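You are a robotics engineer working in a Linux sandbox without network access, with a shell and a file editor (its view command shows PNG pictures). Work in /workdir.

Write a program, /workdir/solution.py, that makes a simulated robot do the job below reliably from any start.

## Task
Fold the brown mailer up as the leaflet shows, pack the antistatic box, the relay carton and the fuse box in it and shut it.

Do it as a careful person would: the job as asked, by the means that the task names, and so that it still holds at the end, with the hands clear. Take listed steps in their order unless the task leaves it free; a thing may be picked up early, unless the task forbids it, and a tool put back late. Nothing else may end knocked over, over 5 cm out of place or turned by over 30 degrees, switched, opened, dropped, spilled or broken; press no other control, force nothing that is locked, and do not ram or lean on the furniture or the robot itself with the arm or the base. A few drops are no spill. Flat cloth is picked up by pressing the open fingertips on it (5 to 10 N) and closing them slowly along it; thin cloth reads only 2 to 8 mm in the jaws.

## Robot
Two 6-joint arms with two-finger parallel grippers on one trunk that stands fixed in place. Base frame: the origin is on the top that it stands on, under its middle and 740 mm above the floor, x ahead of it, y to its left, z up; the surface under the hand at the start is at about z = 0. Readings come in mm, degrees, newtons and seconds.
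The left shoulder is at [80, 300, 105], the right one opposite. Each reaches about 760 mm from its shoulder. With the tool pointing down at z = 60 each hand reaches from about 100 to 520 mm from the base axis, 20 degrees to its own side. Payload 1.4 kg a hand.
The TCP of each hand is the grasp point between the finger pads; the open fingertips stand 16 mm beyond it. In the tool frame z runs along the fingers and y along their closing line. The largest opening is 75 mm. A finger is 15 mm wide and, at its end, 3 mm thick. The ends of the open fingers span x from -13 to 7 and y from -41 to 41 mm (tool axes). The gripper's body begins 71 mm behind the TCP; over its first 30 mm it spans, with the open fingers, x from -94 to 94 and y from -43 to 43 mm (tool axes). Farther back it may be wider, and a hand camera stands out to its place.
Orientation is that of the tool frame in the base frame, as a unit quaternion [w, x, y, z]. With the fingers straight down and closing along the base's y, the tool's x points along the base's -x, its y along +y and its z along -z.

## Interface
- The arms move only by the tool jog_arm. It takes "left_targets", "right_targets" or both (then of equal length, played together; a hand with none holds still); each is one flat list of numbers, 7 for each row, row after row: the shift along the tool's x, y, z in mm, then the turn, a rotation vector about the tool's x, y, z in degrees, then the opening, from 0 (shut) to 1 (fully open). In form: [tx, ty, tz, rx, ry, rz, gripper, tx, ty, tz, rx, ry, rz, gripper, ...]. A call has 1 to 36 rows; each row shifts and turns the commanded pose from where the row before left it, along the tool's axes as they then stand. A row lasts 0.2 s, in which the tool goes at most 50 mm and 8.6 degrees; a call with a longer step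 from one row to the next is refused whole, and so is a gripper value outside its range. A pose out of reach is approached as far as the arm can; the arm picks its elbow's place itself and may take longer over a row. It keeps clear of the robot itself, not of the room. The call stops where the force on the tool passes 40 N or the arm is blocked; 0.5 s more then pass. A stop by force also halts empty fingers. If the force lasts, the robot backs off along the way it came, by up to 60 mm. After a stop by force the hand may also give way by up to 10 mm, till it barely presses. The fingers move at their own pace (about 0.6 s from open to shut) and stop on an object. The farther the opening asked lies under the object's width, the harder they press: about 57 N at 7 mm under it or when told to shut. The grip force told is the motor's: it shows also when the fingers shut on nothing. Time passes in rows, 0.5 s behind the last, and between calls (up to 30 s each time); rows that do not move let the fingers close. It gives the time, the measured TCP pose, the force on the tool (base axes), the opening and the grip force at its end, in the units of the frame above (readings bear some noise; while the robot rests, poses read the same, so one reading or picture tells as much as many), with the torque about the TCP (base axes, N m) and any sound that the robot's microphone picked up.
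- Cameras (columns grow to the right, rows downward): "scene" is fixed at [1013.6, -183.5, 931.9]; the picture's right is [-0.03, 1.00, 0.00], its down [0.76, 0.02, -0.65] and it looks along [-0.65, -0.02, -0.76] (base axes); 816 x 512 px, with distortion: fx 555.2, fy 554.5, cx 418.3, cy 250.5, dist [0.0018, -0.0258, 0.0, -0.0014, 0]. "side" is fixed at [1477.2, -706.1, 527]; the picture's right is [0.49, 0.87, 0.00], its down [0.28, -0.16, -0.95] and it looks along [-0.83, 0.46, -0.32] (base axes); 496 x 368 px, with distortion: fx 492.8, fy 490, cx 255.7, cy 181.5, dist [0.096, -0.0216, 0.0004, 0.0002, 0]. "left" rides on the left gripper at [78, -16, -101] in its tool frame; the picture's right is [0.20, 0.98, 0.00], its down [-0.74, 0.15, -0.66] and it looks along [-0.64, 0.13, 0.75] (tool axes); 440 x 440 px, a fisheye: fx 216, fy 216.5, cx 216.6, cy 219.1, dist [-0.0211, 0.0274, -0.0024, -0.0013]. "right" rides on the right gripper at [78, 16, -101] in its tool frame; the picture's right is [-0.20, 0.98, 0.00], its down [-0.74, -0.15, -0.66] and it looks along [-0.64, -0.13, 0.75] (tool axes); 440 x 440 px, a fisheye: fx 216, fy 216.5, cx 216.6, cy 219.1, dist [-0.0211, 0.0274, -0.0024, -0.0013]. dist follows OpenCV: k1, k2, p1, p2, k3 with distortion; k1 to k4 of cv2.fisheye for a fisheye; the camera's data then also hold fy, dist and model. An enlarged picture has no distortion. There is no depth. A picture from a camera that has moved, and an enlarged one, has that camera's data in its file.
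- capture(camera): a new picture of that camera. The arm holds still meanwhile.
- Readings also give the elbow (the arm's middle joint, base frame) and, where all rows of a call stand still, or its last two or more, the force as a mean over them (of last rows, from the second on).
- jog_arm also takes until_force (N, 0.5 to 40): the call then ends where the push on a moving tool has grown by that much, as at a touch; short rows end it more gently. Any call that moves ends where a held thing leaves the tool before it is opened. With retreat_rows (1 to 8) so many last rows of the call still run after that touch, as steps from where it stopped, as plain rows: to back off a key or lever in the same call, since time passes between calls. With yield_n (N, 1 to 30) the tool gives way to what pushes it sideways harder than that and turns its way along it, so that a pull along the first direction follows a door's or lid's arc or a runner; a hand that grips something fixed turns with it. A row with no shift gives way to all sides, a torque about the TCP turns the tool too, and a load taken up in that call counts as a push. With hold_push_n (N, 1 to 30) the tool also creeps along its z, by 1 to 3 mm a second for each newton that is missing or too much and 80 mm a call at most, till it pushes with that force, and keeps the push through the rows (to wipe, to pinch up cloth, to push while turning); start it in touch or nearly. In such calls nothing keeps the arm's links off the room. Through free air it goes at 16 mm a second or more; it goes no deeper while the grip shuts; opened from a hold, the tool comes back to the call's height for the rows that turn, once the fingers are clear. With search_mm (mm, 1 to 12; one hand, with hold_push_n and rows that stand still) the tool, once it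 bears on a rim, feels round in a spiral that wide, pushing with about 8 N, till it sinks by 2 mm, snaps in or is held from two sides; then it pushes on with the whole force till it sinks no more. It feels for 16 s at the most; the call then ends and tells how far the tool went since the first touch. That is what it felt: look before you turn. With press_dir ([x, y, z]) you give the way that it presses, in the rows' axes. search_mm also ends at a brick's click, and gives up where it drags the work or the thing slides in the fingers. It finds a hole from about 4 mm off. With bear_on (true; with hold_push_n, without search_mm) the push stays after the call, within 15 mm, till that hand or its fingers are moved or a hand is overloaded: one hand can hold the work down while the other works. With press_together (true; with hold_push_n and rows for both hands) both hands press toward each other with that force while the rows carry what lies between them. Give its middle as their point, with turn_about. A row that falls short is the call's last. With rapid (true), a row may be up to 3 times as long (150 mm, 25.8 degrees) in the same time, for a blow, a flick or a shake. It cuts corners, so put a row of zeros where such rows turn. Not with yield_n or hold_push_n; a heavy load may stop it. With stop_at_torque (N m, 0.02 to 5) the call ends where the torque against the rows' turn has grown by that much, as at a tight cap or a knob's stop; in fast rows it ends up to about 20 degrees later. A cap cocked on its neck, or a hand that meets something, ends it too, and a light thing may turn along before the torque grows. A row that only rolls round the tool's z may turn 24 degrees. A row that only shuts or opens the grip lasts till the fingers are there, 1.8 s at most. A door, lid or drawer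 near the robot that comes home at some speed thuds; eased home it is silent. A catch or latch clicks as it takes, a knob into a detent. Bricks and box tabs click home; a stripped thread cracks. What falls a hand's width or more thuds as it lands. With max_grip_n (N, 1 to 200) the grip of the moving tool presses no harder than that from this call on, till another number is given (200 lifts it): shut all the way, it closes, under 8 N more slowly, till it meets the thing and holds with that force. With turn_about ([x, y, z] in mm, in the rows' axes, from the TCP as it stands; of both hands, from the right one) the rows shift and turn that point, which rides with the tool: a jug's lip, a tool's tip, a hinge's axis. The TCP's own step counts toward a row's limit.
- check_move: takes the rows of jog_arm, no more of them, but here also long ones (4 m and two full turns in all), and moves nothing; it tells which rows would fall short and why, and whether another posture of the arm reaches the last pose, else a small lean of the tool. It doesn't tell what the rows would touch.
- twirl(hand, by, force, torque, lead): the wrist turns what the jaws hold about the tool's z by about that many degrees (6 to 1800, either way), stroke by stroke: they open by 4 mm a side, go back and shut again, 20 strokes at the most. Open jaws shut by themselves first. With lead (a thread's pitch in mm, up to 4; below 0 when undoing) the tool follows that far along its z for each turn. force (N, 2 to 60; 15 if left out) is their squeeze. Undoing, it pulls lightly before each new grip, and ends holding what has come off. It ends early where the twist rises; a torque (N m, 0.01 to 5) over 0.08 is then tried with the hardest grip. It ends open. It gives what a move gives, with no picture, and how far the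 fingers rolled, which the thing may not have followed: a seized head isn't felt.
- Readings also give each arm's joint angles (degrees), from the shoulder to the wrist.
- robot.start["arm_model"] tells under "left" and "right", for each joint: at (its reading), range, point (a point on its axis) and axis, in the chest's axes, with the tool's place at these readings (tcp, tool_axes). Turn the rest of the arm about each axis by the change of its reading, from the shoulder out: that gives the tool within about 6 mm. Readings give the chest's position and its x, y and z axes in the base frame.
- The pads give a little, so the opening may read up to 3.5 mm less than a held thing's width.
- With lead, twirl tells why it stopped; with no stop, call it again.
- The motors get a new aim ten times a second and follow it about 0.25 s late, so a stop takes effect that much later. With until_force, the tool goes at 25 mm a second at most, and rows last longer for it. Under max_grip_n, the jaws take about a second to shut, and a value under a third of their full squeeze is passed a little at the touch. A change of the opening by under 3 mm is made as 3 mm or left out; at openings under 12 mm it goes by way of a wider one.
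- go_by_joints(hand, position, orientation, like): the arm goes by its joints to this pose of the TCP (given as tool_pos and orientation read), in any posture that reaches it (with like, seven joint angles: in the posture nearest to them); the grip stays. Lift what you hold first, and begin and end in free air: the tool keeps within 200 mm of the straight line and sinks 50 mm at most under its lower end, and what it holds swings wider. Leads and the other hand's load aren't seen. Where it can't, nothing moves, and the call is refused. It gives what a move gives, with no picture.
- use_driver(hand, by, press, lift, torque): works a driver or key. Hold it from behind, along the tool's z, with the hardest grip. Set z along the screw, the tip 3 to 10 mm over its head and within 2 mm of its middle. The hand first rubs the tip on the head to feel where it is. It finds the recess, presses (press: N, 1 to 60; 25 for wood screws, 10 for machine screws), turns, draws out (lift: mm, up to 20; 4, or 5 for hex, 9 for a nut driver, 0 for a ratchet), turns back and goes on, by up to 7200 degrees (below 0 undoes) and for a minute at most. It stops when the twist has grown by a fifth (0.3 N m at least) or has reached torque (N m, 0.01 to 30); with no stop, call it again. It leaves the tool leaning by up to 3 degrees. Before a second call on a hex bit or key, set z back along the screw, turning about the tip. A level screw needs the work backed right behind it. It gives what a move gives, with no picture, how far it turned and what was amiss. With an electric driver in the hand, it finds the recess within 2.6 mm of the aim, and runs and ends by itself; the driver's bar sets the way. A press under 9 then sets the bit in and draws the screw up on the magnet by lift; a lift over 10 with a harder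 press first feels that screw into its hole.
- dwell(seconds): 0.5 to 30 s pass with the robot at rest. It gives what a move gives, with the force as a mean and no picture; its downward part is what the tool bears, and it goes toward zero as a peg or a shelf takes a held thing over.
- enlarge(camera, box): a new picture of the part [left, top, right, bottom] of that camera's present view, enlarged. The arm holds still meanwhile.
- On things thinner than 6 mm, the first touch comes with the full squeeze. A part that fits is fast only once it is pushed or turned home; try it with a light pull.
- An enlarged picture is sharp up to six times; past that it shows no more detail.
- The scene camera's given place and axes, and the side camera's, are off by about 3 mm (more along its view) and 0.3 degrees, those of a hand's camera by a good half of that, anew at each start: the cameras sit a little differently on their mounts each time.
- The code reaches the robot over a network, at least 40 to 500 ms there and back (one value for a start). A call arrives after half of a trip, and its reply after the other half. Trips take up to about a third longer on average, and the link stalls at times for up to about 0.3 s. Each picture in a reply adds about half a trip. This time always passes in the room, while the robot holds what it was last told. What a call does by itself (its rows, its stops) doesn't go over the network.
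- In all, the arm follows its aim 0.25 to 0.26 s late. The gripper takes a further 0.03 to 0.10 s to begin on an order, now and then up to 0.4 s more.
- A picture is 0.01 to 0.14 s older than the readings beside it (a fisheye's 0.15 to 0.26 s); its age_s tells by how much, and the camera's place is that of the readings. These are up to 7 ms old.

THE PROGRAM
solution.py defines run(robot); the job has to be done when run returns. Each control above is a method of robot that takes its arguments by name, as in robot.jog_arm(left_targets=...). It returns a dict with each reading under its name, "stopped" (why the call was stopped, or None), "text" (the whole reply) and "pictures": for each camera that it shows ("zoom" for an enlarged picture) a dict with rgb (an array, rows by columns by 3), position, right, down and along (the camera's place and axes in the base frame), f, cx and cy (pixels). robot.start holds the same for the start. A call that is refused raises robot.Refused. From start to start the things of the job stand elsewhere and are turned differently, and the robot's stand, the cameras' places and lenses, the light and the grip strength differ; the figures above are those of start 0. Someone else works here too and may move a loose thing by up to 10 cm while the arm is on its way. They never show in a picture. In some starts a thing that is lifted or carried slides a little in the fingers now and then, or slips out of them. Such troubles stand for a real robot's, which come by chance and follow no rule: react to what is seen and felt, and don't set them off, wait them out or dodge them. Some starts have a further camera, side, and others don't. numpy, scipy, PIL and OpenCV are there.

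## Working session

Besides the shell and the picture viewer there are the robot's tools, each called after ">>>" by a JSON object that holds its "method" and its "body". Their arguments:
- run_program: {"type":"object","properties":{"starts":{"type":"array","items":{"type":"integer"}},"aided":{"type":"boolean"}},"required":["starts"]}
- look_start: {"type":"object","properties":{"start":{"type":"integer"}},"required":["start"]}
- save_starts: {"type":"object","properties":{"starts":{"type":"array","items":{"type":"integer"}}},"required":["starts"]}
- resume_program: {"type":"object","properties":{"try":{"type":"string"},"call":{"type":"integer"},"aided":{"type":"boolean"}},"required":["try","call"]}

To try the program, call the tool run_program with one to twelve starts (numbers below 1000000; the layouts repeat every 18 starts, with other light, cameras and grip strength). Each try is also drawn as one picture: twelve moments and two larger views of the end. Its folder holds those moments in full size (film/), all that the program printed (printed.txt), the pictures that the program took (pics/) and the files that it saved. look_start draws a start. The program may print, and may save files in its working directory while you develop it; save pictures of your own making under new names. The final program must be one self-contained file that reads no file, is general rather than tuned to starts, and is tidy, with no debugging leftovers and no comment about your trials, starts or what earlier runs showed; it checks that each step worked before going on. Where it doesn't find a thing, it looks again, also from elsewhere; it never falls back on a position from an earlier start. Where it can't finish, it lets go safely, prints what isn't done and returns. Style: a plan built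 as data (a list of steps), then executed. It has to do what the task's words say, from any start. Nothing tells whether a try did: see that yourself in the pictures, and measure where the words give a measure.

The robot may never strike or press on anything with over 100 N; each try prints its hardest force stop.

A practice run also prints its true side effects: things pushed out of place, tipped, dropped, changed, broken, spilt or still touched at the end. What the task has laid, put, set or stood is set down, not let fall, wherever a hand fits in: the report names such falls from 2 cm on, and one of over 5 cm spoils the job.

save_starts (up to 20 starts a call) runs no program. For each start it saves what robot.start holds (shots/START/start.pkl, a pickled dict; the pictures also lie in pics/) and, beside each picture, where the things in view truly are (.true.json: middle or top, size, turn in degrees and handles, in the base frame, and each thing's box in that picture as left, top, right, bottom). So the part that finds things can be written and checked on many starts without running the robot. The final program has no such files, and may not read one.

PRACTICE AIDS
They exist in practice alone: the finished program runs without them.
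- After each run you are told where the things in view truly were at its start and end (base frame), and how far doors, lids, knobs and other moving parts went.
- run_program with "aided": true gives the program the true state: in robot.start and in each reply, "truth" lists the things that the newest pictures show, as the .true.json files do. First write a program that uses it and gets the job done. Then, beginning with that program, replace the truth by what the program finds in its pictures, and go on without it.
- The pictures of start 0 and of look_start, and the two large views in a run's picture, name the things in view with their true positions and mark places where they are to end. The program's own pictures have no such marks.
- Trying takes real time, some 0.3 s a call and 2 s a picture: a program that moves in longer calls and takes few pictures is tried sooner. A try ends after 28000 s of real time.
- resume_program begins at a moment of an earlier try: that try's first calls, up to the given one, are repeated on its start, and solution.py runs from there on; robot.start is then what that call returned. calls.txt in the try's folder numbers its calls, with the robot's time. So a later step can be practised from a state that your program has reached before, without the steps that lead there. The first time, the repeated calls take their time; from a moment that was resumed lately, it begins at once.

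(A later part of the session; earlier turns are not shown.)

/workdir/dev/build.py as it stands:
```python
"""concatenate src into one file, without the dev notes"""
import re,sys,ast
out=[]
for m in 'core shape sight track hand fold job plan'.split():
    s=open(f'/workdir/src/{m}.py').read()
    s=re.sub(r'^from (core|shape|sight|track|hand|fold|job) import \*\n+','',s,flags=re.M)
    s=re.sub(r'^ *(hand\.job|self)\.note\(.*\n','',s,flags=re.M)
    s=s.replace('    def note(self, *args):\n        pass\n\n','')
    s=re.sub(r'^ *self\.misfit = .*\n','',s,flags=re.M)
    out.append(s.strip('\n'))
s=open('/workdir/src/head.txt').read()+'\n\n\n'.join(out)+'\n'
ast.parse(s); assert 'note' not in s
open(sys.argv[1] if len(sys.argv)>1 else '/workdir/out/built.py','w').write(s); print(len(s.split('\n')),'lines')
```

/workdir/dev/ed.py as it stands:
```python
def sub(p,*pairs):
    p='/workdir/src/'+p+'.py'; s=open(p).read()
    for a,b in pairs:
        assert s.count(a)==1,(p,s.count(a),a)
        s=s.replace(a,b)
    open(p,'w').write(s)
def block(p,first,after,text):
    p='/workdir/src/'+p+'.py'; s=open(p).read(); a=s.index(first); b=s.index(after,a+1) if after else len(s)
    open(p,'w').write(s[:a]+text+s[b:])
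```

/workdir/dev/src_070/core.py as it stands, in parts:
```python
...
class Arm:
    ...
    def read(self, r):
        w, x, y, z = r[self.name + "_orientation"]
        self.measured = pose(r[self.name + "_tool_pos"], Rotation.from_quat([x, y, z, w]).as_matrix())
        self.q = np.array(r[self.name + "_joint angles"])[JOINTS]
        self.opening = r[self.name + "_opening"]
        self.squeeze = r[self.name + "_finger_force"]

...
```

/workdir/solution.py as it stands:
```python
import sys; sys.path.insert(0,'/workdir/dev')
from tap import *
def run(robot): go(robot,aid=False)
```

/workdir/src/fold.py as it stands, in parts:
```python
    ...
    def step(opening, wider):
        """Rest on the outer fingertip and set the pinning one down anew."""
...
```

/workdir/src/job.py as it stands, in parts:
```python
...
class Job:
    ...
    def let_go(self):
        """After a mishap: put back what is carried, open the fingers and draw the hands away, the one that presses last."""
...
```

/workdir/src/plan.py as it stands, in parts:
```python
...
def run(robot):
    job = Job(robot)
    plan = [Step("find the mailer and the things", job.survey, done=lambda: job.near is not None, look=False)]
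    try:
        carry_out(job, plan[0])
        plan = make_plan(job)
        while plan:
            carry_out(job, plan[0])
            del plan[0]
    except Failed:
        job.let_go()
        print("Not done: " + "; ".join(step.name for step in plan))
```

```bash
cd /workdir && cat src/sight.py
```

```text
from shape import *


# ---------------------------------------------------------------- seeing

class View:
    """A picture, and the place T of the camera that took it."""

    def __init__(self, picture, camera):
        self.lens, self.camera = picture, camera
        self.given = self.T = pose(picture["position"], np.c_[picture["right"], picture["down"], picture["along"]])
        self.log = np.log(cv2.GaussianBlur(picture["rgb"].astype(np.float32), (0, 0), 0.7) + 4)
        self.tint = self.log[..., [0, 2]] - self.log[..., [1]]
        self.size = np.array(self.log.shape[1::-1])

    def project(self, P, T=None):
        T, lens = self.T if T is None else T, self.lens
        x, y, z = np.moveaxis((np.asarray(P, float) - T[:3, 3]) @ T[:3, :3], -1, 0)
        if lens.get("model") == "fisheye":
            r, k = np.hypot(x, y) + 1e-9, lens["dist"]
            a = np.arctan2(r, z)
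            u, v = np.array([x, y]) / r * a * (1 + k[0] * a ** 2 + k[1] * a ** 4 + k[2] * a ** 6 + k[3] * a ** 8)
        else:
            u, v = np.clip(np.array([x, y]) / np.maximum(z, 1e-3), -1.8, 1.8)
            if lens.get("model") == "radial":
                k, r = lens["dist"], u * u + v * v
                g = 1 + k[0] * r + k[1] * r ** 2 + k[4] * r ** 3
                u, v = u * g + 2 * k[2] * u * v + k[3] * (r + 2 * u * u), v * g + k[2] * (r + 2 * v * v) + 2 * k[3] * u * v
        return np.stack([lens["f"] * u + lens["cx"], lens.get("fy", lens["f"]) * v + lens["cy"]], -1)

    def holds(self, pixels, margin=0):
        circle = self.lens.get("model") != "fisheye" or np.linalg.norm(pixels - (self.lens["cx"], self.lens["cy"]), axis=-1) < 232 - margin
        return ((pixels >= margin) & (pixels <= self.size - 1 - margin)).all(-1) & circle

    def scale(self, P):
        """Pixels per millimetre at P."""
        return self.lens["f"] / np.linalg.norm(P - self.T[:3, 3], axis=-1)


def sample(image, pixels):
    pixels = np.asarray(pixels, np.float32)
    grid = pixels if pixels.ndim == 3 else pixels[None]
    values = cv2.remap(image, grid[..., 0].copy(), grid[..., 1].copy(), cv2.INTER_LINEAR, borderMode=cv2.BORDER_REPLICATE)
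    return values if pixels.ndim == 3 else values[0]


CELL = 4.0                                   # mm per cell of the map of the table top
CORNER = np.array([-400.0, -900.0])
CELLS = lifted(np.mgrid[0:325, 0:450].reshape(2, -1).T * CELL + CORNER).reshape(325, 450, 3)


def cover(outlines):
    """The map's cells that the outlines cover."""
    mask = np.zeros(CELLS.shape[:2], np.uint8)
    for outline in outlines:
        cv2.fillPoly(mask, [np.round((outline[:, :2] - CORNER)[:, ::-1] / CELL * 16).astype(np.int32)], 1, shift=4)
    return mask


def from_above(view, image, z=0):
    pixels = view.project(CELLS + z * UP)
    return sample(image, pixels), view.holds(pixels)


def table_tint(view, M=None):
    """The table's tint in this picture: of two common tints that lie the card's tint apart (on the blank M, if given)."""
    tint, seen = from_above(view, cv2.blur(view.tint, (3, 3)))
    table = card = np.hypot(CELLS[..., 0] - 250, CELLS[..., 1]) < 550
    if M is not None:
        card = cover([apply(M, lifted(BLANK))]) > 0
        table = ~card & (cv2.dilate(card.astype(np.uint8), np.ones((41, 41))) > 0)
    bins = np.arange(-0.7, 0.5, 0.01)
    table, card = (cv2.GaussianBlur(np.histogram2d(*(tint[seen & where] - d).T, (bins, bins))[0], (0, 0), 1.5)
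                   for where, d in ((table, 0), (card, CARD_TINT)))
    return bins[list(np.unravel_index(np.argmax(table * card), table.shape))] + 0.005


def card_and_table(view):
    """Masks of what looks like card and of what looks like table."""
    tint = cv2.blur(view.tint, (3, 3)) - view.table
    to_card, to_table = np.linalg.norm(tint - CARD_TINT, axis=-1), np.linalg.norm(tint, axis=-1)
    return (to_card < np.minimum(to_table, 0.09)), (to_table < np.minimum(to_card, 0.07))


def find_table(views):
    """The corners of the least rectangle round what the views show of the table."""
    mask = 0
    for view in views:
        table, seen = from_above(view, card_and_table(view)[1].astype(np.float32))
        table = cv2.morphologyEx(((table > 0.5) & seen).astype(np.uint8), cv2.MORPH_OPEN, np.ones((7, 7)))
        if view.camera in HANDS:             # trusted only close by
            table = cv2.erode(table, np.ones((5, 5))) * (np.linalg.norm((CELLS - view.T[:3, 3])[..., :2], axis=-1) < 300)
        mask = mask | table
    _, labels, stats, _ = cv2.connectedComponentsWithStats(mask)
    large = 1 + np.flatnonzero(stats[1:, cv2.CC_STAT_AREA] > 500)
    cells = CELLS[np.isin(labels, large)][:, :2].astype(np.float32)
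    return cv2.boxPoints(cv2.minAreaRect(cells)) if len(cells) else None


def front_part(table, margin):
    """The table less a margin along its rear edges, behind which the room may stand close."""
    corners = np.array(table, float)
    for i in range(4):
        out = unit((table[i] + table[i - 1]) / 2 - table.mean(0))
        corners[[i, i - 1]] -= margin * out * (out[0] < -0.3)
    return corners


def find_blank(views):
    """The pose of the flat blank whose outline best parts card from table, and the share of it that is seen."""
    votes = 0
    for view in views:
        card, table = card_and_table(view)
        vote, seen = from_above(view, card.astype(np.float32) - table)
        votes = votes + vote * seen
    votes, best = np.clip(votes, -1, 1).astype(np.float32), (0, None)
    for yaw in range(0, 360, 3):
        outline = apply(place(0, 0, yaw), lifted(BLANK))[:, 1::-1] / CELL + 95
        inside = cv2.fillPoly(np.zeros((191, 191), np.float32), [np.round(outline * 16).astype(np.int32)], 1, shift=4)
        scores = cv2.filter2D(votes, -1, 2 * inside - cv2.dilate(inside, np.ones((13, 13))), borderType=cv2.BORDER_CONSTANT)
        cell = np.unravel_index(np.argmax(scores), scores.shape)
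        if scores[cell] / inside.sum() > best[0]:
            best = (scores[cell] / inside.sum(), place(*CELLS[cell][:2], yaw))
    return best[1], best[0]


def find_item(view, item, table, z=0, near=None):
    """The pose of an item lying at height z, and the misfit (mm) of its outline; None if it isn't seen."""
    tint = view.tint - view.table
    share = tint @ item.tint / (item.tint @ item.tint)
    stray = np.abs(tint @ [-item.tint[1], item.tint[0]]) / (item.tint @ item.tint)
    mask = ((share > 0.5) & (stray < 0.15 + 0.2 * share)).astype(np.uint8)
    above, seen = from_above(view, mask.astype(np.float32), z + item.size[2])
    allowed = seen * cover([table])
    if near is not None:
        allowed *= np.linalg.norm(CELLS[..., :2] - near[:2], axis=-1) < 160
    radius, ring = np.hypot(*item.size[:2]) / 2, np.zeros((61, 61), np.float32)
    cv2.circle(ring, (30, 30), int(radius / CELL) + 12, -1, -1)
    cv2.circle(ring, (30, 30), int(radius / CELL) + 2, 1, -1)
    scores = cv2.filter2D(above * seen, -1, ring) * cv2.erode(allowed, np.ones((7, 7)))
    cell = np.unravel_index(np.argmax(scores), scores.shape)
    if scores[cell] * CELL ** 2 < 0.08 * item.size[0] * item.size[1]:
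        return None
    centre, reach = CELLS[cell] + z * UP, radius + 25
    around = view.project([centre + (reach * cos(a), reach * sin(a), h) for a in range(0, 360, 30) for h in (0, 18)])
    mask = mask * cv2.fillPoly(np.zeros_like(mask), [cv2.convexHull(np.round(around).astype(np.int32))], 1)
    _, labels, stats, _ = cv2.connectedComponentsWithStats(mask)
    areas = stats[1:, cv2.CC_STAT_AREA]
    pixels = np.argwhere(np.isin(labels, 1 + np.flatnonzero(areas > 0.1 * areas.max())))[:, ::-1]
    ways = np.array([(cos(a), sin(a)) for a in range(0, 360, 10)])
    extent, scale = (pixels @ ways.T).max(0) + 0.3, view.scale(centre)
    posed = lambda x: pose(z * UP) @ place(*x)
    misfit = lambda x: ((view.project(apply(posed(x), item.corners)) @ ways.T).max(0) - extent) / scale
    fit = min((least_squares(misfit, [*centre[:2], yaw], max_nfev=20) for yaw in (0, 45, 90, 135)), key=lambda f: f.cost)
    return posed(fit.x), np.sqrt(np.mean(fit.fun ** 2))


RIM, RIM_NORMALS = along(BLANK, 6)


def match_blank(view, T, reach):
    """Points of the flat blank's rim, as camera T (mailer frame) sees it, with the nearest step from card to table."""
    faces_camera = ((T[:2, 3] - RIM) * RIM_NORMALS).sum(1) > 0
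    points = lifted(RIM, np.where(faces_camera, 0, 3))
    pixels = view.project(points, T)
    side = view.project(points + lifted(RIM_NORMALS[:, ::-1] * (-1, 1)), T) - pixels
    side /= np.linalg.norm(side, axis=1, keepdims=True) + 1e-9
    out = side[:, ::-1] * (1, -1)
    out *= np.sign(((view.project(points + lifted(RIM_NORMALS), T) - pixels) * out).sum(1, keepdims=True))
    steps = np.arange(-reach - 4, reach + 4.1, 0.5)
    lines = pixels[:, None] + steps[:, None] * out[:, None]
    log = np.mean([sample(view.log, lines + k * side[:, None]) for k in (-2, 0, 2)], axis=0)
    tint = log[..., [0, 2]] - log[..., [1]] - view.table
    card = tint @ CARD_TINT / (CARD_TINT @ CARD_TINT)
    slope = lambda a: gaussian_filter1d(a, 2, axis=1, order=1) * 2
    strength = (np.clip(slope(log[..., 1]), -0.05, 0.2) - 0.6 * slope(card))[:, 8:-8]
    strength *= (card[:, 2:-14] > 0.55) & (np.linalg.norm(tint[:, 16:], axis=-1) < 0.09)
    best, each = np.clip(strength.argmax(1), 1, strength.shape[1] - 2), np.arange(len(points))
    before, peak, after = (strength[each, best + k] for k in (-1, 0, 1))
    shift = steps[8 + best] + 0.25 * np.clip((before - after) / (before - 2 * peak + after - 1e-9), -2, 2)
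    good = (peak > 0.06) & (peak >= np.maximum(before, after)) & view.holds(pixels, 6)
    return points[good], (pixels + shift[:, None] * out)[good], out[good]


def nudge(x):
    return pose(x[:3], rot(x[3:]))


def sight_blank(view, M, doubt):
    """The camera's pose in the frame of the flat blank and its covariance, from a guess `doubt` degrees off."""
    card, table = card_and_table(view)
    votes, guess = card.astype(np.float32) - table, inv(M) @ view.T
    inner, outer = lifted(RIM - 7 * RIM_NORMALS), lifted(RIM + 7 * RIM_NORMALS)

    def agreement(T):
        a, b = view.project(inner, T), view.project(outer, T)
        return np.sum(np.maximum(sample(votes, a), 0) * np.maximum(-sample(votes, b), 0) * view.holds(a))

    turns = np.linspace(-doubt, doubt, 13)
    guess = max((guess @ pose(R=rot([a, b, c])) for a in turns for b in turns for c in turns[2:-2:2]), key=agreement)
    x, prior = np.zeros(6), np.array([15, 15, 15, 4, 4, 4])
    for reach in (12, 9, 6, 4, 3, 3):
        points, pixels, out = match_blank(view, guess @ nudge(x), reach)
        if len(points) < 50:
            return None
        misfit = lambda x: np.r_[((view.project(points, guess @ nudge(x)) - pixels) * out).sum(1), x / prior]
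        fit = least_squares(misfit, x, loss="cauchy", f_scale=max(0.6, reach / 5), max_nfev=12)
        x = fit.x
    if np.sum(np.abs(fit.fun[:-6]) < 1) < 50:
        return None
    return guess @ nudge(x), 9 * np.linalg.inv(fit.jac.T @ fit.jac)


class Eyes:
    """The cameras, and what has been learnt of their true places and of the arms' true joint angles."""

    def __init__(self, rig):
        self.rig, self.pictures = rig, rig.robot.start["pictures"]
        self.fixed = [c for c in ("scene", "side") if c in self.pictures]
        self.errors = {c: np.zeros(12 if c in HANDS else 6) for c in (*HANDS, *self.fixed)}
        self.tints, self.sightings, self.blanks = {c: [] for c in self.errors}, [], []

    def true_place(self, view, error):
        if view.camera in HANDS:
            arm, (q, tool) = self.rig.arm[view.camera], view.posture
            return arm.fk(q + error[6:]) @ inv(arm.fk(q)) @ view.given @ nudge(error[:6])
        p = self.pictures[view.camera]
        given = pose(p["position"], np.c_[p["right"], p["down"], p["along"]])
        return given @ nudge(error) @ inv(given) @ view.given

    def view(self, camera, picture):
        view = View(picture, camera)
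        if camera in HANDS:
            view.posture = (self.rig.arm[camera].q, self.rig.arm[camera].measured)
        view.T = self.true_place(view, self.errors[camera])
        view.table = np.median(self.tints[camera], axis=0) if self.tints[camera] else table_tint(view)
        return view

    def capture(self, camera):
        return self.view(camera, self.rig.robot.capture(camera=camera)["pictures"][camera])

    def enlarge(self, camera, points):
        """An enlarged view of a fixed camera that takes in the given points; None if it doesn't see them."""
        whole = self.view(camera, self.pictures[camera])
        pixels = whole.project(points)
        low, high = np.maximum(pixels.min(0) - 6, 0), np.minimum(pixels.max(0) + 6, whole.size)
        if (high - low).min() < 24:
            return None
        reply = self.rig.robot.enlarge(camera=camera, box=[int(v) for v in (*low, *high)])
        return self.view(camera, reply["pictures"]["zoom"])

    def calibrate(self, views, M):
        """Fit cameras, joint offsets and the blank's pose to these views of it and to the earlier ones."""
        self.blanks.append([*M[:2, 3], heading(M)])
        for view in views:
            view.table = table_tint(view, M)
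            sighting = sight_blank(view, M, 2 if view.camera in self.fixed else 8)
            if sighting:
                self.tints[view.camera].append(view.table)
                slack = np.diag([0.7, 0.7, 0.7, 0.2, 0.2, 0.2]) * (view.camera in HANDS)
                weights = np.linalg.cholesky(np.linalg.inv(sighting[1] + slack ** 2)).T
                self.sightings.append((view, len(self.blanks) - 1, sighting[0], weights))
        spread = np.concatenate([[1.5] * 3 + [0.2] * 3 + [0.8, 0.8, 0.8, 2.5, 2.5, 3] if c in HANDS else [3, 3, 8, 0.3, 0.3, 0.3]
                                 for c in self.errors])
        cuts = np.cumsum([len(e) for e in self.errors.values()])

        def misfit(x):
            *errors, blanks = np.split(x, cuts)
            errors, rows = dict(zip(self.errors, errors)), [x[:len(spread)] / spread]
            for view, blank, T, weights in self.sightings:
                D = inv(place(*blanks[3 * blank:3 * blank + 3]) @ T) @ self.true_place(view, errors[view.camera])
                rows.append(weights @ np.r_[D[:3, 3], rotvec(D[:3, :3])])
            return np.concatenate(rows)

        fit = least_squares(misfit, np.concatenate([*self.errors.values(), *self.blanks]), loss="soft_l1", f_scale=2, max_nfev=25)
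        *errors, blanks = np.split(fit.x, cuts)
        self.errors, self.blanks = dict(zip(self.errors, errors)), list(blanks.reshape(-1, 3))
        self.misfit = fit.fun[len(spread):].reshape(-1, 6)
        for h in HANDS:
            self.rig.arm[h].correct(self.errors[h][6:])
        for view in views:
            view.T = self.true_place(view, self.errors[view.camera])
            view.table = np.median(self.tints[view.camera] or [view.table], axis=0)
        return place(*self.blanks[-1])
```

```bash
cd /workdir && cat src/track.py
```

```text
from sight import *


# ---------------------------------------------------------------- following the mailer as it is folded

CREASES = [name for name in PANELS if name != "base"]
SWING = {"front": (0, 130), "back": (0, 130), "lid": (-60, 100), "tuck": (-30, 110), "outer": (0, 110), "inner": (-12, 100),
         "front ear": (-80, 140), "back ear": (-80, 140), "wing": (-30, 130)}
DOUBLED = {"top": 84, "inner": 95, "front ear": 90, "back ear": 90}      # the creases in a side wall that is folded double
SCANNED = [crease for crease in CREASES if crease.rstrip("+-") in SWING]


def build_edges():
    """Points along every panel's edges (panel, place, way out), and every panel as a set of half planes."""
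    owners, points, normals, planes = [], [], [], np.zeros((len(PANELS), 12, 3))
    for i, (*_, outline) in enumerate(PANELS.values()):
        outline = outline[::int(np.sign(cv2.contourArea(outline.astype(np.float32), True)))]
        p, n = along(outline, 8)
        owners, points, normals = owners + [i] * len(p), points + list(p), normals + list(n)
        hull = cv2.convexHull(outline.astype(np.float32))[:, 0]
        for k, (a, b) in enumerate(zip(hull, np.roll(hull, -1, 0))):
            out = unit((b - a)[::-1] * (1, -1))
            planes[i, k] = *out, -out @ a
    return np.array(owners), lifted(np.array(points), 1.5), lifted(np.array(normals)), planes


def hangs_on(panel, crease):
    return panel == crease or (panel != "base" and hangs_on(PANELS[panel][0], crease))


OWNER, SPOT, OUT, HALF_PLANES = build_edges()
MOVES = {crease: np.array([hangs_on(panel, crease) for panel in PANELS])[OWNER] for crease in PANELS}


def frames(angles):
    return np.array([frame(panel, angles) for panel in PANELS])


def first_hit(F, eye, points):
    """How far (mm) the first panel on the line of sight through each point lies behind it; below 0 before it."""
    rays, origins = (points - eye) @ F[:, :3, :3], np.einsum("pi,pij->pj", eye - F[:, :3, 3], F[:, :3, :3])
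    share = (1.5 - origins[:, 2:]) / (rays[..., 2] + 1e-9)
    hits = origins[:, None, :2] + share[..., None] * rays[..., :2]
    inside = (HALF_PLANES[..., :2] @ hits.transpose(0, 2, 1) + HALF_PLANES[..., 2:]).max(1) <= 0
    share = np.where(inside & (share > 0), share, np.inf)
    first = share.argmin(0), np.arange(len(points))
    return (share[first] - 1) * (np.abs(rays[..., 2][first]) + 1e-9)


class Contour:
    """Those of the chosen edge points that stand out from what is behind them, for a view from T (mailer frame)."""

    def __init__(self, view, T, F, chosen):
        self.view, self.T = view, T
        index, eye = np.flatnonzero(chosen), self.T[:3, 3]
        R = F[OWNER[index], :3, :3]
        middle = np.einsum("nij,nj->ni", R, SPOT[index]) + F[OWNER[index], :3, 3]
        out, face = np.einsum("nij,nj->ni", R, OUT[index]), R[..., 2]
        across = np.cross(np.cross(face, out), middle - eye)
        across *= (np.sign((across * out).sum(1)) / (np.linalg.norm(across, axis=1) + 1e-9))[:, None]
        points = middle + 1.5 * np.sign((across * face).sum(1, keepdims=True)) * face
        beside, upon = first_hit(F, eye, np.r_[points + 2 * across, middle - out]).reshape(2, -1)
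        keep = (beside > 6) & (upon > -1) & view.holds(view.project(points, self.T), 6)
        self.index, self.points, self.across, self.open = index[keep], points[keep], across[keep], np.isinf(beside[keep])
        self.broad = (across * out).sum(1)[keep] > 0.15

    def profile(self, offsets):
        """What the picture shows at these distances (mm) outside each point."""
        pixels = self.view.project(self.points[:, None] + np.array(offsets)[:, None] * self.across[:, None], self.T)
        return (sample(image, pixels) for image in self.view.maps)

    def support(self):
        """For each point, how much the picture speaks for an edge there (up to 1) or against it (down to -1)."""
        if not len(self.points):
            return np.zeros(0)
        shade, card, table = self.profile((-6.0, -3.0, 3.0, 6.0))
        step = np.linalg.norm(np.diff(shade, axis=1), axis=-1) @ (-1, 1, -1)
        return self.broad * (card[:, 1] * np.where(self.open, 1 - 1.7 * card[:, 2], np.clip(14 * step - 0.4, -0.5, 0.8)) - table[:, 1])

    def match(self, reach):
        """For each point, how far outside it (mm) the picture's edge lies, and whether there is one."""
        if not len(self.points):
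            return np.zeros(0), np.zeros(0, bool)
        steps = np.arange(-reach - 3, reach + 3.1, 0.5)
        shade, card, _ = self.profile(steps)
        strength = np.linalg.norm(gaussian_filter1d(shade, 2, axis=1, order=1), axis=-1)
        strength = strength[:, 6:-6] - 0.5 * (strength[:, :-12] + strength[:, 12:])
        peaks = (strength >= np.roll(strength, 1, 1)) & (strength >= np.roll(strength, -1, 1)) & (strength > 0.005)
        peaks &= (card[:, :-12] > 0.5) & ((card[:, 12:] < 0.5) == self.open[:, None])
        worth = peaks * np.minimum(strength, 0.02) * (1 - 0.7 * np.abs(steps[6:-6]) / reach)
        return steps[6 + worth.argmax(1)], worth.max(1) > 0


def is_rolled(angles, side):
    """Whether a side wall stands folded double; no other stays upright."""
    return angles["outer" + side] > 72


def is_hidden(angles, crease):
    return crease[:-1] in DOUBLED and is_rolled(angles, crease[-1])


def bent(angles, changes):
    """The angles with some changed, and with what follows from that for the hidden creases."""
    angles = {**angles, **changes}
    return {c: DOUBLED[c[:-1]] if is_hidden(angles, c) else angle for c, angle in angles.items()}


class Fit:
    """The mailer's pose and creases, and small corrections of the cameras' places, fitted to a set of views."""

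    def __init__(self, eyes, views, M, angles):
        self.eyes, self.views, self.M, self.angles = eyes, views, M, dict(angles)
        self.errors = {view.camera: np.zeros(6) for view in views}
        self.places = [view.T for view in views]

    def contours(self, angles, chosen):
        F = frames(angles)
        return [Contour(view, inv(self.M) @ T, F, chosen) for view, T in zip(self.views, self.places)]

    def support(self, angles, crease="base"):
        return np.concatenate([c.support() for c in self.contours(angles, MOVES[crease])])

    def find_pose(self, chosen, reach, step):
        """Try poses within `reach` mm for the one at which the chosen edges best part card from the rest."""
        shifts, turns = np.arange(-reach, reach + 1, step), np.arange(-reach, reach + 1, step) / 3
        grid = lifted(np.stack(np.meshgrid(shifts, shifts), -1).reshape(-1, 2))
        scores = np.zeros((len(turns), len(grid))) - 0.02 * (np.linalg.norm(grid, axis=1) + 3 * np.abs(turns)[:, None])
        for c in self.contours(self.angles, chosen):
            points, across = c.points[c.open][::2], c.across[c.open][::2]
            for score, turn in zip(scores, turns if len(points) else ()):
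                inside, outside = (c.view.project((points + s * 0.6 * step * across) @ rot([0, 0, turn]).T + grid[:, None], c.T) for s in (-1, 1))
                score += (sample(c.view.maps[1], inside) * (1 - sample(c.view.maps[1], outside)) * c.view.holds(outside)).sum(1)
        turn, shift = np.unravel_index(np.argmax(scores), scores.shape)
        self.M = self.M @ place(*grid[shift, :2], turns[turn])

    def scan(self, angles, crease):
        """The angles with this crease where the views best support the panels that hang on it."""
        if is_hidden(angles, crease):
            return bent(angles, {})
        low, high = SWING[crease.rstrip("+-")]
        top = lambda a: {"top" + crease[-1]: max(a - 18, 0)} if crease.startswith("inner") else {}      # it bends along with the inner wall
        tries = [bent(angles, {crease: a, **top(a)}) for a in np.arange(low, high + 1, 4.0)] + [angles]
        return max(tries, key=lambda a: self.support(a, crease).sum() + 3 * (a is angles))

    def refine(self, loose, reaches):
        """Least squares on the edges' offsets; every unknown is a screw motion of the edge points."""
        start, moved = self.angles, np.zeros(3)
        spread = np.r_[30, 30, 10, [15 if c in loose else 2.5 for c in CREASES],
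                       np.concatenate([(0.25, 0.25, 0.3, 0.8, 0.8, 0.8) if v.camera in HANDS else (0.08, 0.08, 0.08, 1, 1, 2) for v in self.views])]
        for reach in reaches:
            F, rows, offsets = frames(self.angles), [], []
            hinges = [(F[i + 1, :3, :3] @ (PANELS[c][2][1], -PANELS[c][2][0], 0), apply(F[i + 1], (*PANELS[c][1], 1.5))) for i, c in enumerate(CREASES)]
            for k, c in enumerate(self.contours(self.angles, MOVES["base"])):
                offset, found = c.match(reach)
                turning = lambda axis, p: np.radians((np.cross(axis, c.points - p) * c.across).sum(1))
                J = np.zeros((len(offset), len(spread)))
                J[:, :3 + len(CREASES)] = np.transpose([*c.across.T[:2], turning(UP, 0), *[turning(*hinge) * MOVES[crease][c.index] for hinge, crease in zip(hinges, CREASES)]])
                if c.view.camera in HANDS:
                    _, P, A = self.eyes.rig.arm[c.view.camera].chain(c.view.posture[0] + self.eyes.errors[c.view.camera][6:])
                    camera = [turning(a, p) for a, p in zip(A @ self.M[:3, :3], apply(inv(self.M), P))]
                else:
                    camera = [turning(a, c.T[:3, 3]) for a in c.T[:3, :3].T] + [c.across @ a for a in c.T[:3, :3].T]
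                J[:, 3 + len(CREASES) + 6 * k:][:, :6] = -np.transpose(camera)
                rows, offsets = rows + [J[found]], offsets + [offset[found]]
            J, offsets, x = np.vstack(rows), np.concatenate(offsets), np.zeros(len(spread))
            so_far = np.r_[moved, [self.angles[c] - start[c] for c in CREASES], np.concatenate(list(self.errors.values()))]
            for scale in (reach, reach / 3, max(reach / 6, 0.8)):
                weights = 0.3 / (1 + ((offsets - J @ x) / scale) ** 2)
                information = (J.T * weights) @ J + np.diag(spread ** -2.0)
                x = np.linalg.solve(information, (J.T * weights) @ offsets - so_far / spread ** 2)
            moved, self.M = moved + x[:3], self.M @ place(*x[:3])
            self.angles = bent(self.angles, {c: self.angles[c] + d for c, d in zip(CREASES, x[3:])})
            for k, (view, d) in enumerate(zip(self.views, x[3 + len(CREASES):].reshape(-1, 6))):
                error = self.errors[view.camera] = self.errors[view.camera] + d
                self.places[k] = (self.eyes.true_place(view, self.eyes.errors[view.camera] + np.r_[np.zeros(6), error])
                                  if view.camera in HANDS else view.T @ nudge(np.roll(error, 3)))

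    def solve(self, expected, doubtful, search):
        """Scan the `doubtful` creases, both as they were and as `expected`, then any other that doesn't fit."""
        if search:
            steady = MOVES["base"] & ~np.any([MOVES[c] for c in doubtful], axis=0)
            self.find_pose(steady, 96, 12)
            self.find_pose(steady, 12, 4)
        guesses, loose = [self.angles] + [bent(self.angles, expected)] * bool(expected), set(doubtful)
        for crease in filter(loose.__contains__, SCANNED):
            guesses = [self.scan(angles, crease) for angles in guesses]
        self.angles = max(guesses, key=lambda angles: self.support(angles).sum())
        self.refine(loose, (9, 6, 4))
        for crease in SCANNED:
            support = self.support(self.angles, crease)
            if support.sum() < 0.4 * np.abs(support).sum() - 1:
                self.angles = self.scan(self.angles, crease)
                loose.add(crease)
        self.refine(loose, (5, 3, 3))
        support = self.support(self.angles)
        self.worth, self.share = support.sum(), support.sum() / (np.abs(support).sum() + 30)
        return self


def track(eyes, views, M, angles, expected):
    """The best fit to the views, from the mailer's last known state and the angles that the last step aimed at."""
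    for view in views:
        tint = cv2.blur(view.tint, (3, 3)) - view.table
        share = tint @ CARD_TINT / (CARD_TINT @ CARD_TINT)
        card = (share > 0.55) & (share < 4) & (np.abs(tint @ unit(CARD_TINT[::-1] * (-1, 1))) < 0.04 + 0.025 * share)
        table = ~card & (np.linalg.norm(tint, axis=-1) < 0.055)
        view.maps = [m.astype(np.float32) for m in (np.dstack([view.log[..., 1], 1.5 * view.tint]), card, table)]
    best = Fit(eyes, views, M, angles).solve(expected, expected, True)
    flaps = [c for c in CREASES if c[-1] in "+-"]
    for doubtful, search in (({*flaps, *expected}, True), (CREASES, False)):
        if best.share < 0.72:
            best = max(best, Fit(eyes, views, M, angles).solve(expected, doubtful, search), key=lambda fit: fit.worth)
    return best
```

```bash
cd /workdir && export OMP_NUM_THREADS=1 OPENBLAS_NUM_THREADS=1; python3 - <<'E'
import sys; sys.path.insert(0,'dev')
from ed import *
sub('plan',('''    except Failed:
        job.let_go()
        print("Not done: " + "; ".join(step.name for step in plan))''','''    except Exception as trouble:
        job.let_go()
        print(f"Stopped at: {trouble}. Not done: " + "; ".join(step.name for step in plan))'''))
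E
(timeout 500 python3 dev/sim.py 1 99 99 2>&1 | tail -5) & (timeout 500 python3 dev/sim.py 4 99 99 2>&1 | tail -5); wait
rm -rf dev/src_071; cp -r src dev/src_071; cp solution.py dev/stub.py; python3 dev/build.py solution.py; python3 -c "
import ast;s=open('solution.py').read();compile(s,'s','exec');print(len(s))"; grep -n "open(\|/workdir\|note\|misfit =" solution.py | head; grep -n "^import\|^from" solution.py
```

```text
1866 lines
98487
562:    misfit = lambda x: ((view.project(apply(posed(x), item.corners)) @ ways.T).max(0) - extent) / scale
615:        misfit = lambda x: np.r_[((view.project(points, guess @ nudge(x)) - pixels) * out).sum(1), x / prior]
7:import re
8:from functools import partial
9:from itertools import product
10:import numpy as np, cv2
11:from scipy.spatial.transform import Rotation
12:from scipy.optimize import least_squares
13:from scipy.ndimage import gaussian_filter1d
```

>>> {"method": "run_program", "body": {"starts": [74,75,76,77,78,79,80,81,82,83,84,85]}}

```text
start 74: the program ran to its end; ended at 1204 s after 683 calls; force stops 0; side effects: none; picture: runs/071_start74/film.png
truly, at the start (base frame, mm): brown mailer middle [307.0, 226.0, 2.0], turned 90.0 degrees; antistatic box middle [378.0, -204.0, 9.0], turned 66.0 degrees; brown mailer inside top [303.0, 226.0, 3.0], turned 90.0 degrees; relay carton middle [251.0, -230.0, 9.0], turned -166.0 degrees; fuse box middle [319.0, -94.0, 9.0], turned -144.0 degrees; brown mailer right front ear middle [406.0, 361.0, 2.0], turned to -0.0 degrees (shut 90.0, open 0.0); brown mailer front wall middle [408.0, 227.0, 2.0], turned to 0.0 degrees (shut 90.0, open 0.0); brown mailer right outer wall middle [307.0, 369.0, 2.0], turned to 0.0 degrees (shut 90.0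, open 0.0); brown mailer right wall top middle [307.0, 406.0, 2.0], turned to 0.0 degrees (shut 90.0, open 0.0); brown mailer right inner wall middle [306.0, 443.0, 2.0], turned to 0.0 degrees (shut 90.0, open 0.0); brown mailer right back ear middle [208.0, 361.0, 2.0], turned to 0.0 degrees (shut 90.0, open 0.0); brown mailer back wall middle [207.0, 226.0, 2.0], turned to -0.0 degrees (shut 90.0, open 0.0); brown mailer left front ear middle [407.0, 92.0, 2.0], turned to -0.0 degrees (shut 90.0, open 0.0); brown mailer left outer wall middle [308.0, 84.0, 2.0], turned to 0.0 degrees (shut 90.0, open 0.0); brown mailer left wall top middle [308.0, 46.0, 2.0], turned to 0.0 degrees (shut 90.0, open 0.0); brown mailer left back ear middle [209.0, 91.0, 2.0], turned to 0.0 degrees (shut 90.0, open 0.0)
truly, at the end (base frame, mm): brown mailer middle [356.0, 42.0, 2.0], turned 90.0 degrees; antistatic box middle [321.0, 24.0, 12.0], turned 92.0 degrees; brown mailer inside top [352.0, 42.0, 3.0], turned 90.0 degrees; relay carton middle [391.0, 83.0, 12.0], turned -91.0 degrees; fuse box middle [384.0, -4.0, 12.0], turned -89.0 degrees; brown mailer left wall top middle [356.0, -63.0, 70.0], turned to 89.3 degrees (shut 90.0, open 0.0); brown mailer right wall top middle [355.0, 147.0, 69.0], turned to 93.9 degrees (shut 90.0, open 0.0); brown mailer left outer wall middle [356.0, -66.0, 36.0], turned to 89.6 degrees (shut 90.0, open 0.0); brown mailer left lid wing middle [356.0, -55.0, 42.0], turned to 90.8 degrees (shut 90.0, open 0.0); brown mailer right outer wall middle [355.0, 151.0, 36.0], turned to 89.6 degrees (shut 90.0, open 0.0); brown mailer left inner wall middle [356.0, -59.0, 36.0], turned to 90.1 degrees (shut 90.0, open 0.0); brown mailer right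 lid wing middle [355.0, 138.0, 42.0], turned to 92.0 degrees (shut 90.0, open 0.0); brown mailer right inner wall middle [355.0, 143.0, 36.0], turned to 85.5 degrees (shut 90.0, open 0.0); brown mailer lid middle [355.0, 42.0, 67.0], turned to 90.9 degrees (shut 90.0, open 0.0); brown mailer front wall middle [423.0, 42.0, 35.0], turned to 89.2 degrees (shut 90.0, open 0.0); brown mailer tuck flap middle [420.0, 42.0, 34.0], turned to 88.7 degrees (shut 90.0, open 0.0)
truly, parts that move: brown mailer right front ear turns from 90 (shut) to 0 (open) degrees: -0 at the start, -30.3 to 150.2 on the way, 89.6 at the end; brown mailer front wall turns from 90 (shut) to 0 (open) degrees: 0 at the start, 0 to 147.8 on the way, 89.2 at the end; brown mailer right outer wall turns from 90 (shut) to 0 (open) degrees: 0 at the start, -4.6 to 90.4 on the way, 89.6 at the end; brown mailer right wall top turns from 90 (shut) to 0 (open) degrees: 0 at the start, -1.5 to 98.3 on the way, 93.9 at the end; brown mailer right inner wall turns from 90 (shut) to 0 (open) degrees: 0 at the start, -0.1 to 114.3 on the way, 85.5 at the end; brown mailer right back ear turns from 90 (shut) to 0 (open) degrees: 0 at the start, -74.5 to 170.3 on the way, 89.6 at the end; brown mailer back wall turns from 90 (shut) to 0 (open) degrees: -0 at the start, -0.1 to 91.1 on the way, 91.1 at the end; brown mailer left front ear turns from 90 (shut) to 0 (open) degrees: -0 at the start, -30.3 to 161.5 on the way, 89.6 at the end

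start 75: the program ran to its end; ended at 1353 s after 807 calls; force stops 0; side effects: none; picture: runs/071_start75/film.png
truly, at the start (base frame, mm): brown mailer middle [266.0, 218.0, 2.0], turned 19.0 degrees; antistatic box middle [388.0, -221.0, 9.0], turned 47.0 degrees; brown mailer inside top [264.0, 222.0, 3.0], turned 19.0 degrees; relay carton middle [248.0, -111.0, 9.0], turned -56.0 degrees; fuse box middle [347.0, -53.0, 9.0], turned -115.0 degrees; brown mailer right outer wall middle [400.0, 265.0, 2.0], turned to 0.0 degrees (shut 90.0, open 0.0); brown mailer right wall top middle [435.0, 278.0, 2.0], turned to 0.0 degrees (shut 90.0, open 0.0); brown mailer right inner wall middle [470.0, 290.0, 2.0], turned to 0.0 degrees (shut 90.0, open 0.0); brown mailer right back ear middle [360.0, 356.0, 2.0], turned to 0.0 degrees (shut 90.0, open 0.0); brown mailer right front ear middle [426.0, 169.0, 2.0], turned to -0.0 degrees (shut 90.0, open 0.0); brown mailer back wall middle [232.0, 313.0, 2.0], turned to -0.0 degrees (shut 90.0, open 0.0); brown mailer right lid wing middle [314.0, 448.0, 2.0], turned to 0.0 degrees (shut 90.0, open 0.0); brown mailer front wall middle [299.0, 123.0, 2.0], turned to 0.0 degrees (shut 90.0, open 0.0); brown mailer lid middle [199.0, 406.0, 2.0], turned to 0.0 degrees (shut 90.0, open 0.0); brown mailer left back ear middle [105.0, 267.0, 2.0], turned to 0.0 degrees (shut 90.0, open 0.0); brown mailer left outer wall middle [131.0, 171.0, 2.0], turned to 0.0 degrees (shut 90.0, open 0.0)
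truly, at the end (base frame, mm): brown mailer middle [339.0, 28.0, 2.0], turned 86.0 degrees; antistatic box middle [302.0, 16.0, 12.0], turned 88.0 degrees; fuse box middle [364.0, -18.0, 12.0], turned -94.0 degrees; brown mailer left wall top middle [332.0, -77.0, 69.0], turned to 93.1 degrees (shut 90.0, open 0.0); brown mailer right wall top middle [345.0, 133.0, 69.0], turned to 93.4 degrees (shut 90.0, open 0.0); brown mailer left front ear middle [369.0, -79.0, 35.0], turned to 89.6 degrees (shut 90.0, open 0.0); brown mailer left outer wall middle [332.0, -80.0, 36.0], turned to 89.6 degrees (shut 90.0, open 0.0); brown mailer right outer wall middle [346.0, 136.0, 36.0], turned to 89.6 degrees (shut 90.0, open 0.0); brown mailer left lid wing middle [333.0, -67.0, 42.0], turned to 93.8 degrees (shut 90.0, open 0.0); brown mailer left inner wall middle [333.0, -73.0, 36.0], turned to 86.3 degrees (shut 90.0, open 0.0); brown mailer right lid wing middle [345.0, 125.0, 42.0], turned to 89.1 degrees (shut 90.0, open 0.0); brown mailer right inner wall middle [345.0, 129.0, 36.0], turned to 86.0 degrees (shut 90.0, open 0.0); brown mailer lid middle [339.0, 28.0, 67.0], turned to 90.9 degrees (shut 90.0, open 0.0); brown mailer front wall middle [406.0, 24.0, 35.0], turned to 89.2 degrees (shut 90.0, open 0.0); brown mailer tuck flap middle [403.0, 24.0, 34.0], turned to 88.7 degrees (shut 90.0, open 0.0); brown mailer back wall middle [273.0, 32.0, 36.0], turned to 91.1 degrees (shut 90.0, open 0.0)
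truly, parts that move: brown mailer right outer wall turns from 90 (shut) to 0 (open) degrees: 0 at the start, -3.9 to 90.4 on the way, 89.6 at the end; brown mailer right wall top turns from 90 (shut) to 0 (open) degrees: 0 at the start, -1.2 to 98.3 on the way, 93.4 at the end; brown mailer right inner wall turns from 90 (shut) to 0 (open) degrees: 0 at the start, 0 to 115 on the way, 86 at the end; brown mailer right back ear turns from 90 (shut) to 0 (open) degrees: 0 at the start, -74.7 to 158.7 on the way, 89.6 at the end; brown mailer right front ear turns from 90 (shut) to 0 (open) degrees: -0 at the start, -25.5 to 152.8 on the way, 89.6 at the end; brown mailer back wall turns from 90 (shut) to 0 (open) degrees: -0 at the start, -0.1 to 91.1 on the way, 91.1 at the end; brown mailer right lid wing turns from 90 (shut) to 0 (open) degrees: 0 at the start, 0 to 165.7 on the way, 89.1 at the end; brown mailer front wall turns from 90 (shut) to 0 (open) degrees: 0 at the start, 0 to 145.9 on the way, 89.2 at the end
pack the antistatic box: the antistatic box is not in the fingers

start 76: the program ran to its end; ended at 1168 s after 701 calls; force stops 0; side effects: none; picture: runs/071_start76/film.png
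truly, at the start (base frame, mm): brown mailer middle [147.0, 81.0, 2.0], turned 132.0 degrees; antistatic box middle [575.0, -264.0, 9.0], turned 94.0 degrees; brown mailer inside top [144.0, 79.0, 3.0], turned 132.0 degrees; relay carton middle [347.0, -322.0, 9.0], turned 53.0 degrees; fuse box middle [495.0, -134.0, 9.0], turned -19.0 degrees; brown mailer front wall middle [222.0, 148.0, 2.0], turned to 0.0 degrees (shut 90.0, open 0.0); brown mailer left inner wall middle [291.0, -81.0, 2.0], turned to 0.0 degrees (shut 90.0, open 0.0); brown mailer left front ear middle [311.0, 46.0, 2.0], turned to -0.0 degrees (shut 90.0, open 0.0); brown mailer right front ear middle [131.0, 248.0, 2.0], turned to -0.0 degrees (shut 90.0, open 0.0); brown mailer left wall top middle [266.0, -53.0, 2.0], turned to 0.0 degrees (shut 90.0, open 0.0); brown mailer left outer wall middle [241.0, -25.0, 2.0], turned to 0.0 degrees (shut 90.0, open 0.0); brown mailer left back ear middle [162.0, -85.0, 2.0], turned to 0.0 degrees (shut 90.0, open 0.0); brown mailer left lid wing middle [78.0, -143.0, 2.0], turned to 0.0 degrees (shut 90.0, open 0.0); brown mailer right outer wall middle [52.0, 188.0, 2.0], turned to 0.0 degrees (shut 90.0, open 0.0); brown mailer right wall top middle [27.0, 216.0, 2.0], turned to 0.0 degrees (shut 90.0, open 0.0); brown mailer right inner wall middle [3.0, 244.0, 2.0], turned to 0.0 degrees (shut 90.0, open 0.0)
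truly, at the end (base frame, mm): brown mailer middle [349.0, -39.0, 2.0], turned 91.0 degrees; antistatic box middle [315.0, -45.0, 12.0], turned -88.0 degrees; fuse box middle [378.0, -78.0, 12.0], turned 90.0 degrees; brown mailer left wall top middle [350.0, -144.0, 69.0], turned to 94.2 degrees (shut 90.0, open 0.0); brown mailer right wall top middle [347.0, 66.0, 69.0], turned to 92.0 degrees (shut 90.0, open 0.0); brown mailer left front ear middle [387.0, -144.0, 35.0], turned to 89.6 degrees (shut 90.0, open 0.0); brown mailer right outer wall middle [347.0, 69.0, 36.0], turned to 89.6 degrees (shut 90.0, open 0.0); brown mailer left outer wall middle [350.0, -148.0, 36.0], turned to 89.6 degrees (shut 90.0, open 0.0); brown mailer left lid wing middle [350.0, -134.0, 42.0], turned to 94.2 degrees (shut 90.0, open 0.0); brown mailer right lid wing middle [347.0, 56.0, 42.0], turned to 93.7 degrees (shut 90.0, open 0.0); brown mailer right inner wall middle [347.0, 62.0, 36.0], turned to 87.4 degrees (shut 90.0, open 0.0); brown mailer left inner wall middle [350.0, -140.0, 36.0], turned to 85.2 degrees (shut 90.0, open 0.0); brown mailer lid middle [348.0, -39.0, 67.0], turned to 90.9 degrees (shut 90.0, open 0.0); brown mailer front wall middle [415.0, -38.0, 35.0], turned to 89.2 degrees (shut 90.0, open 0.0); brown mailer tuck flap middle [412.0, -38.0, 34.0], turned to 88.7 degrees (shut 90.0, open 0.0); brown mailer back wall middle [283.0, -40.0, 36.0], turned to 91.1 degrees (shut 90.0, open 0.0)
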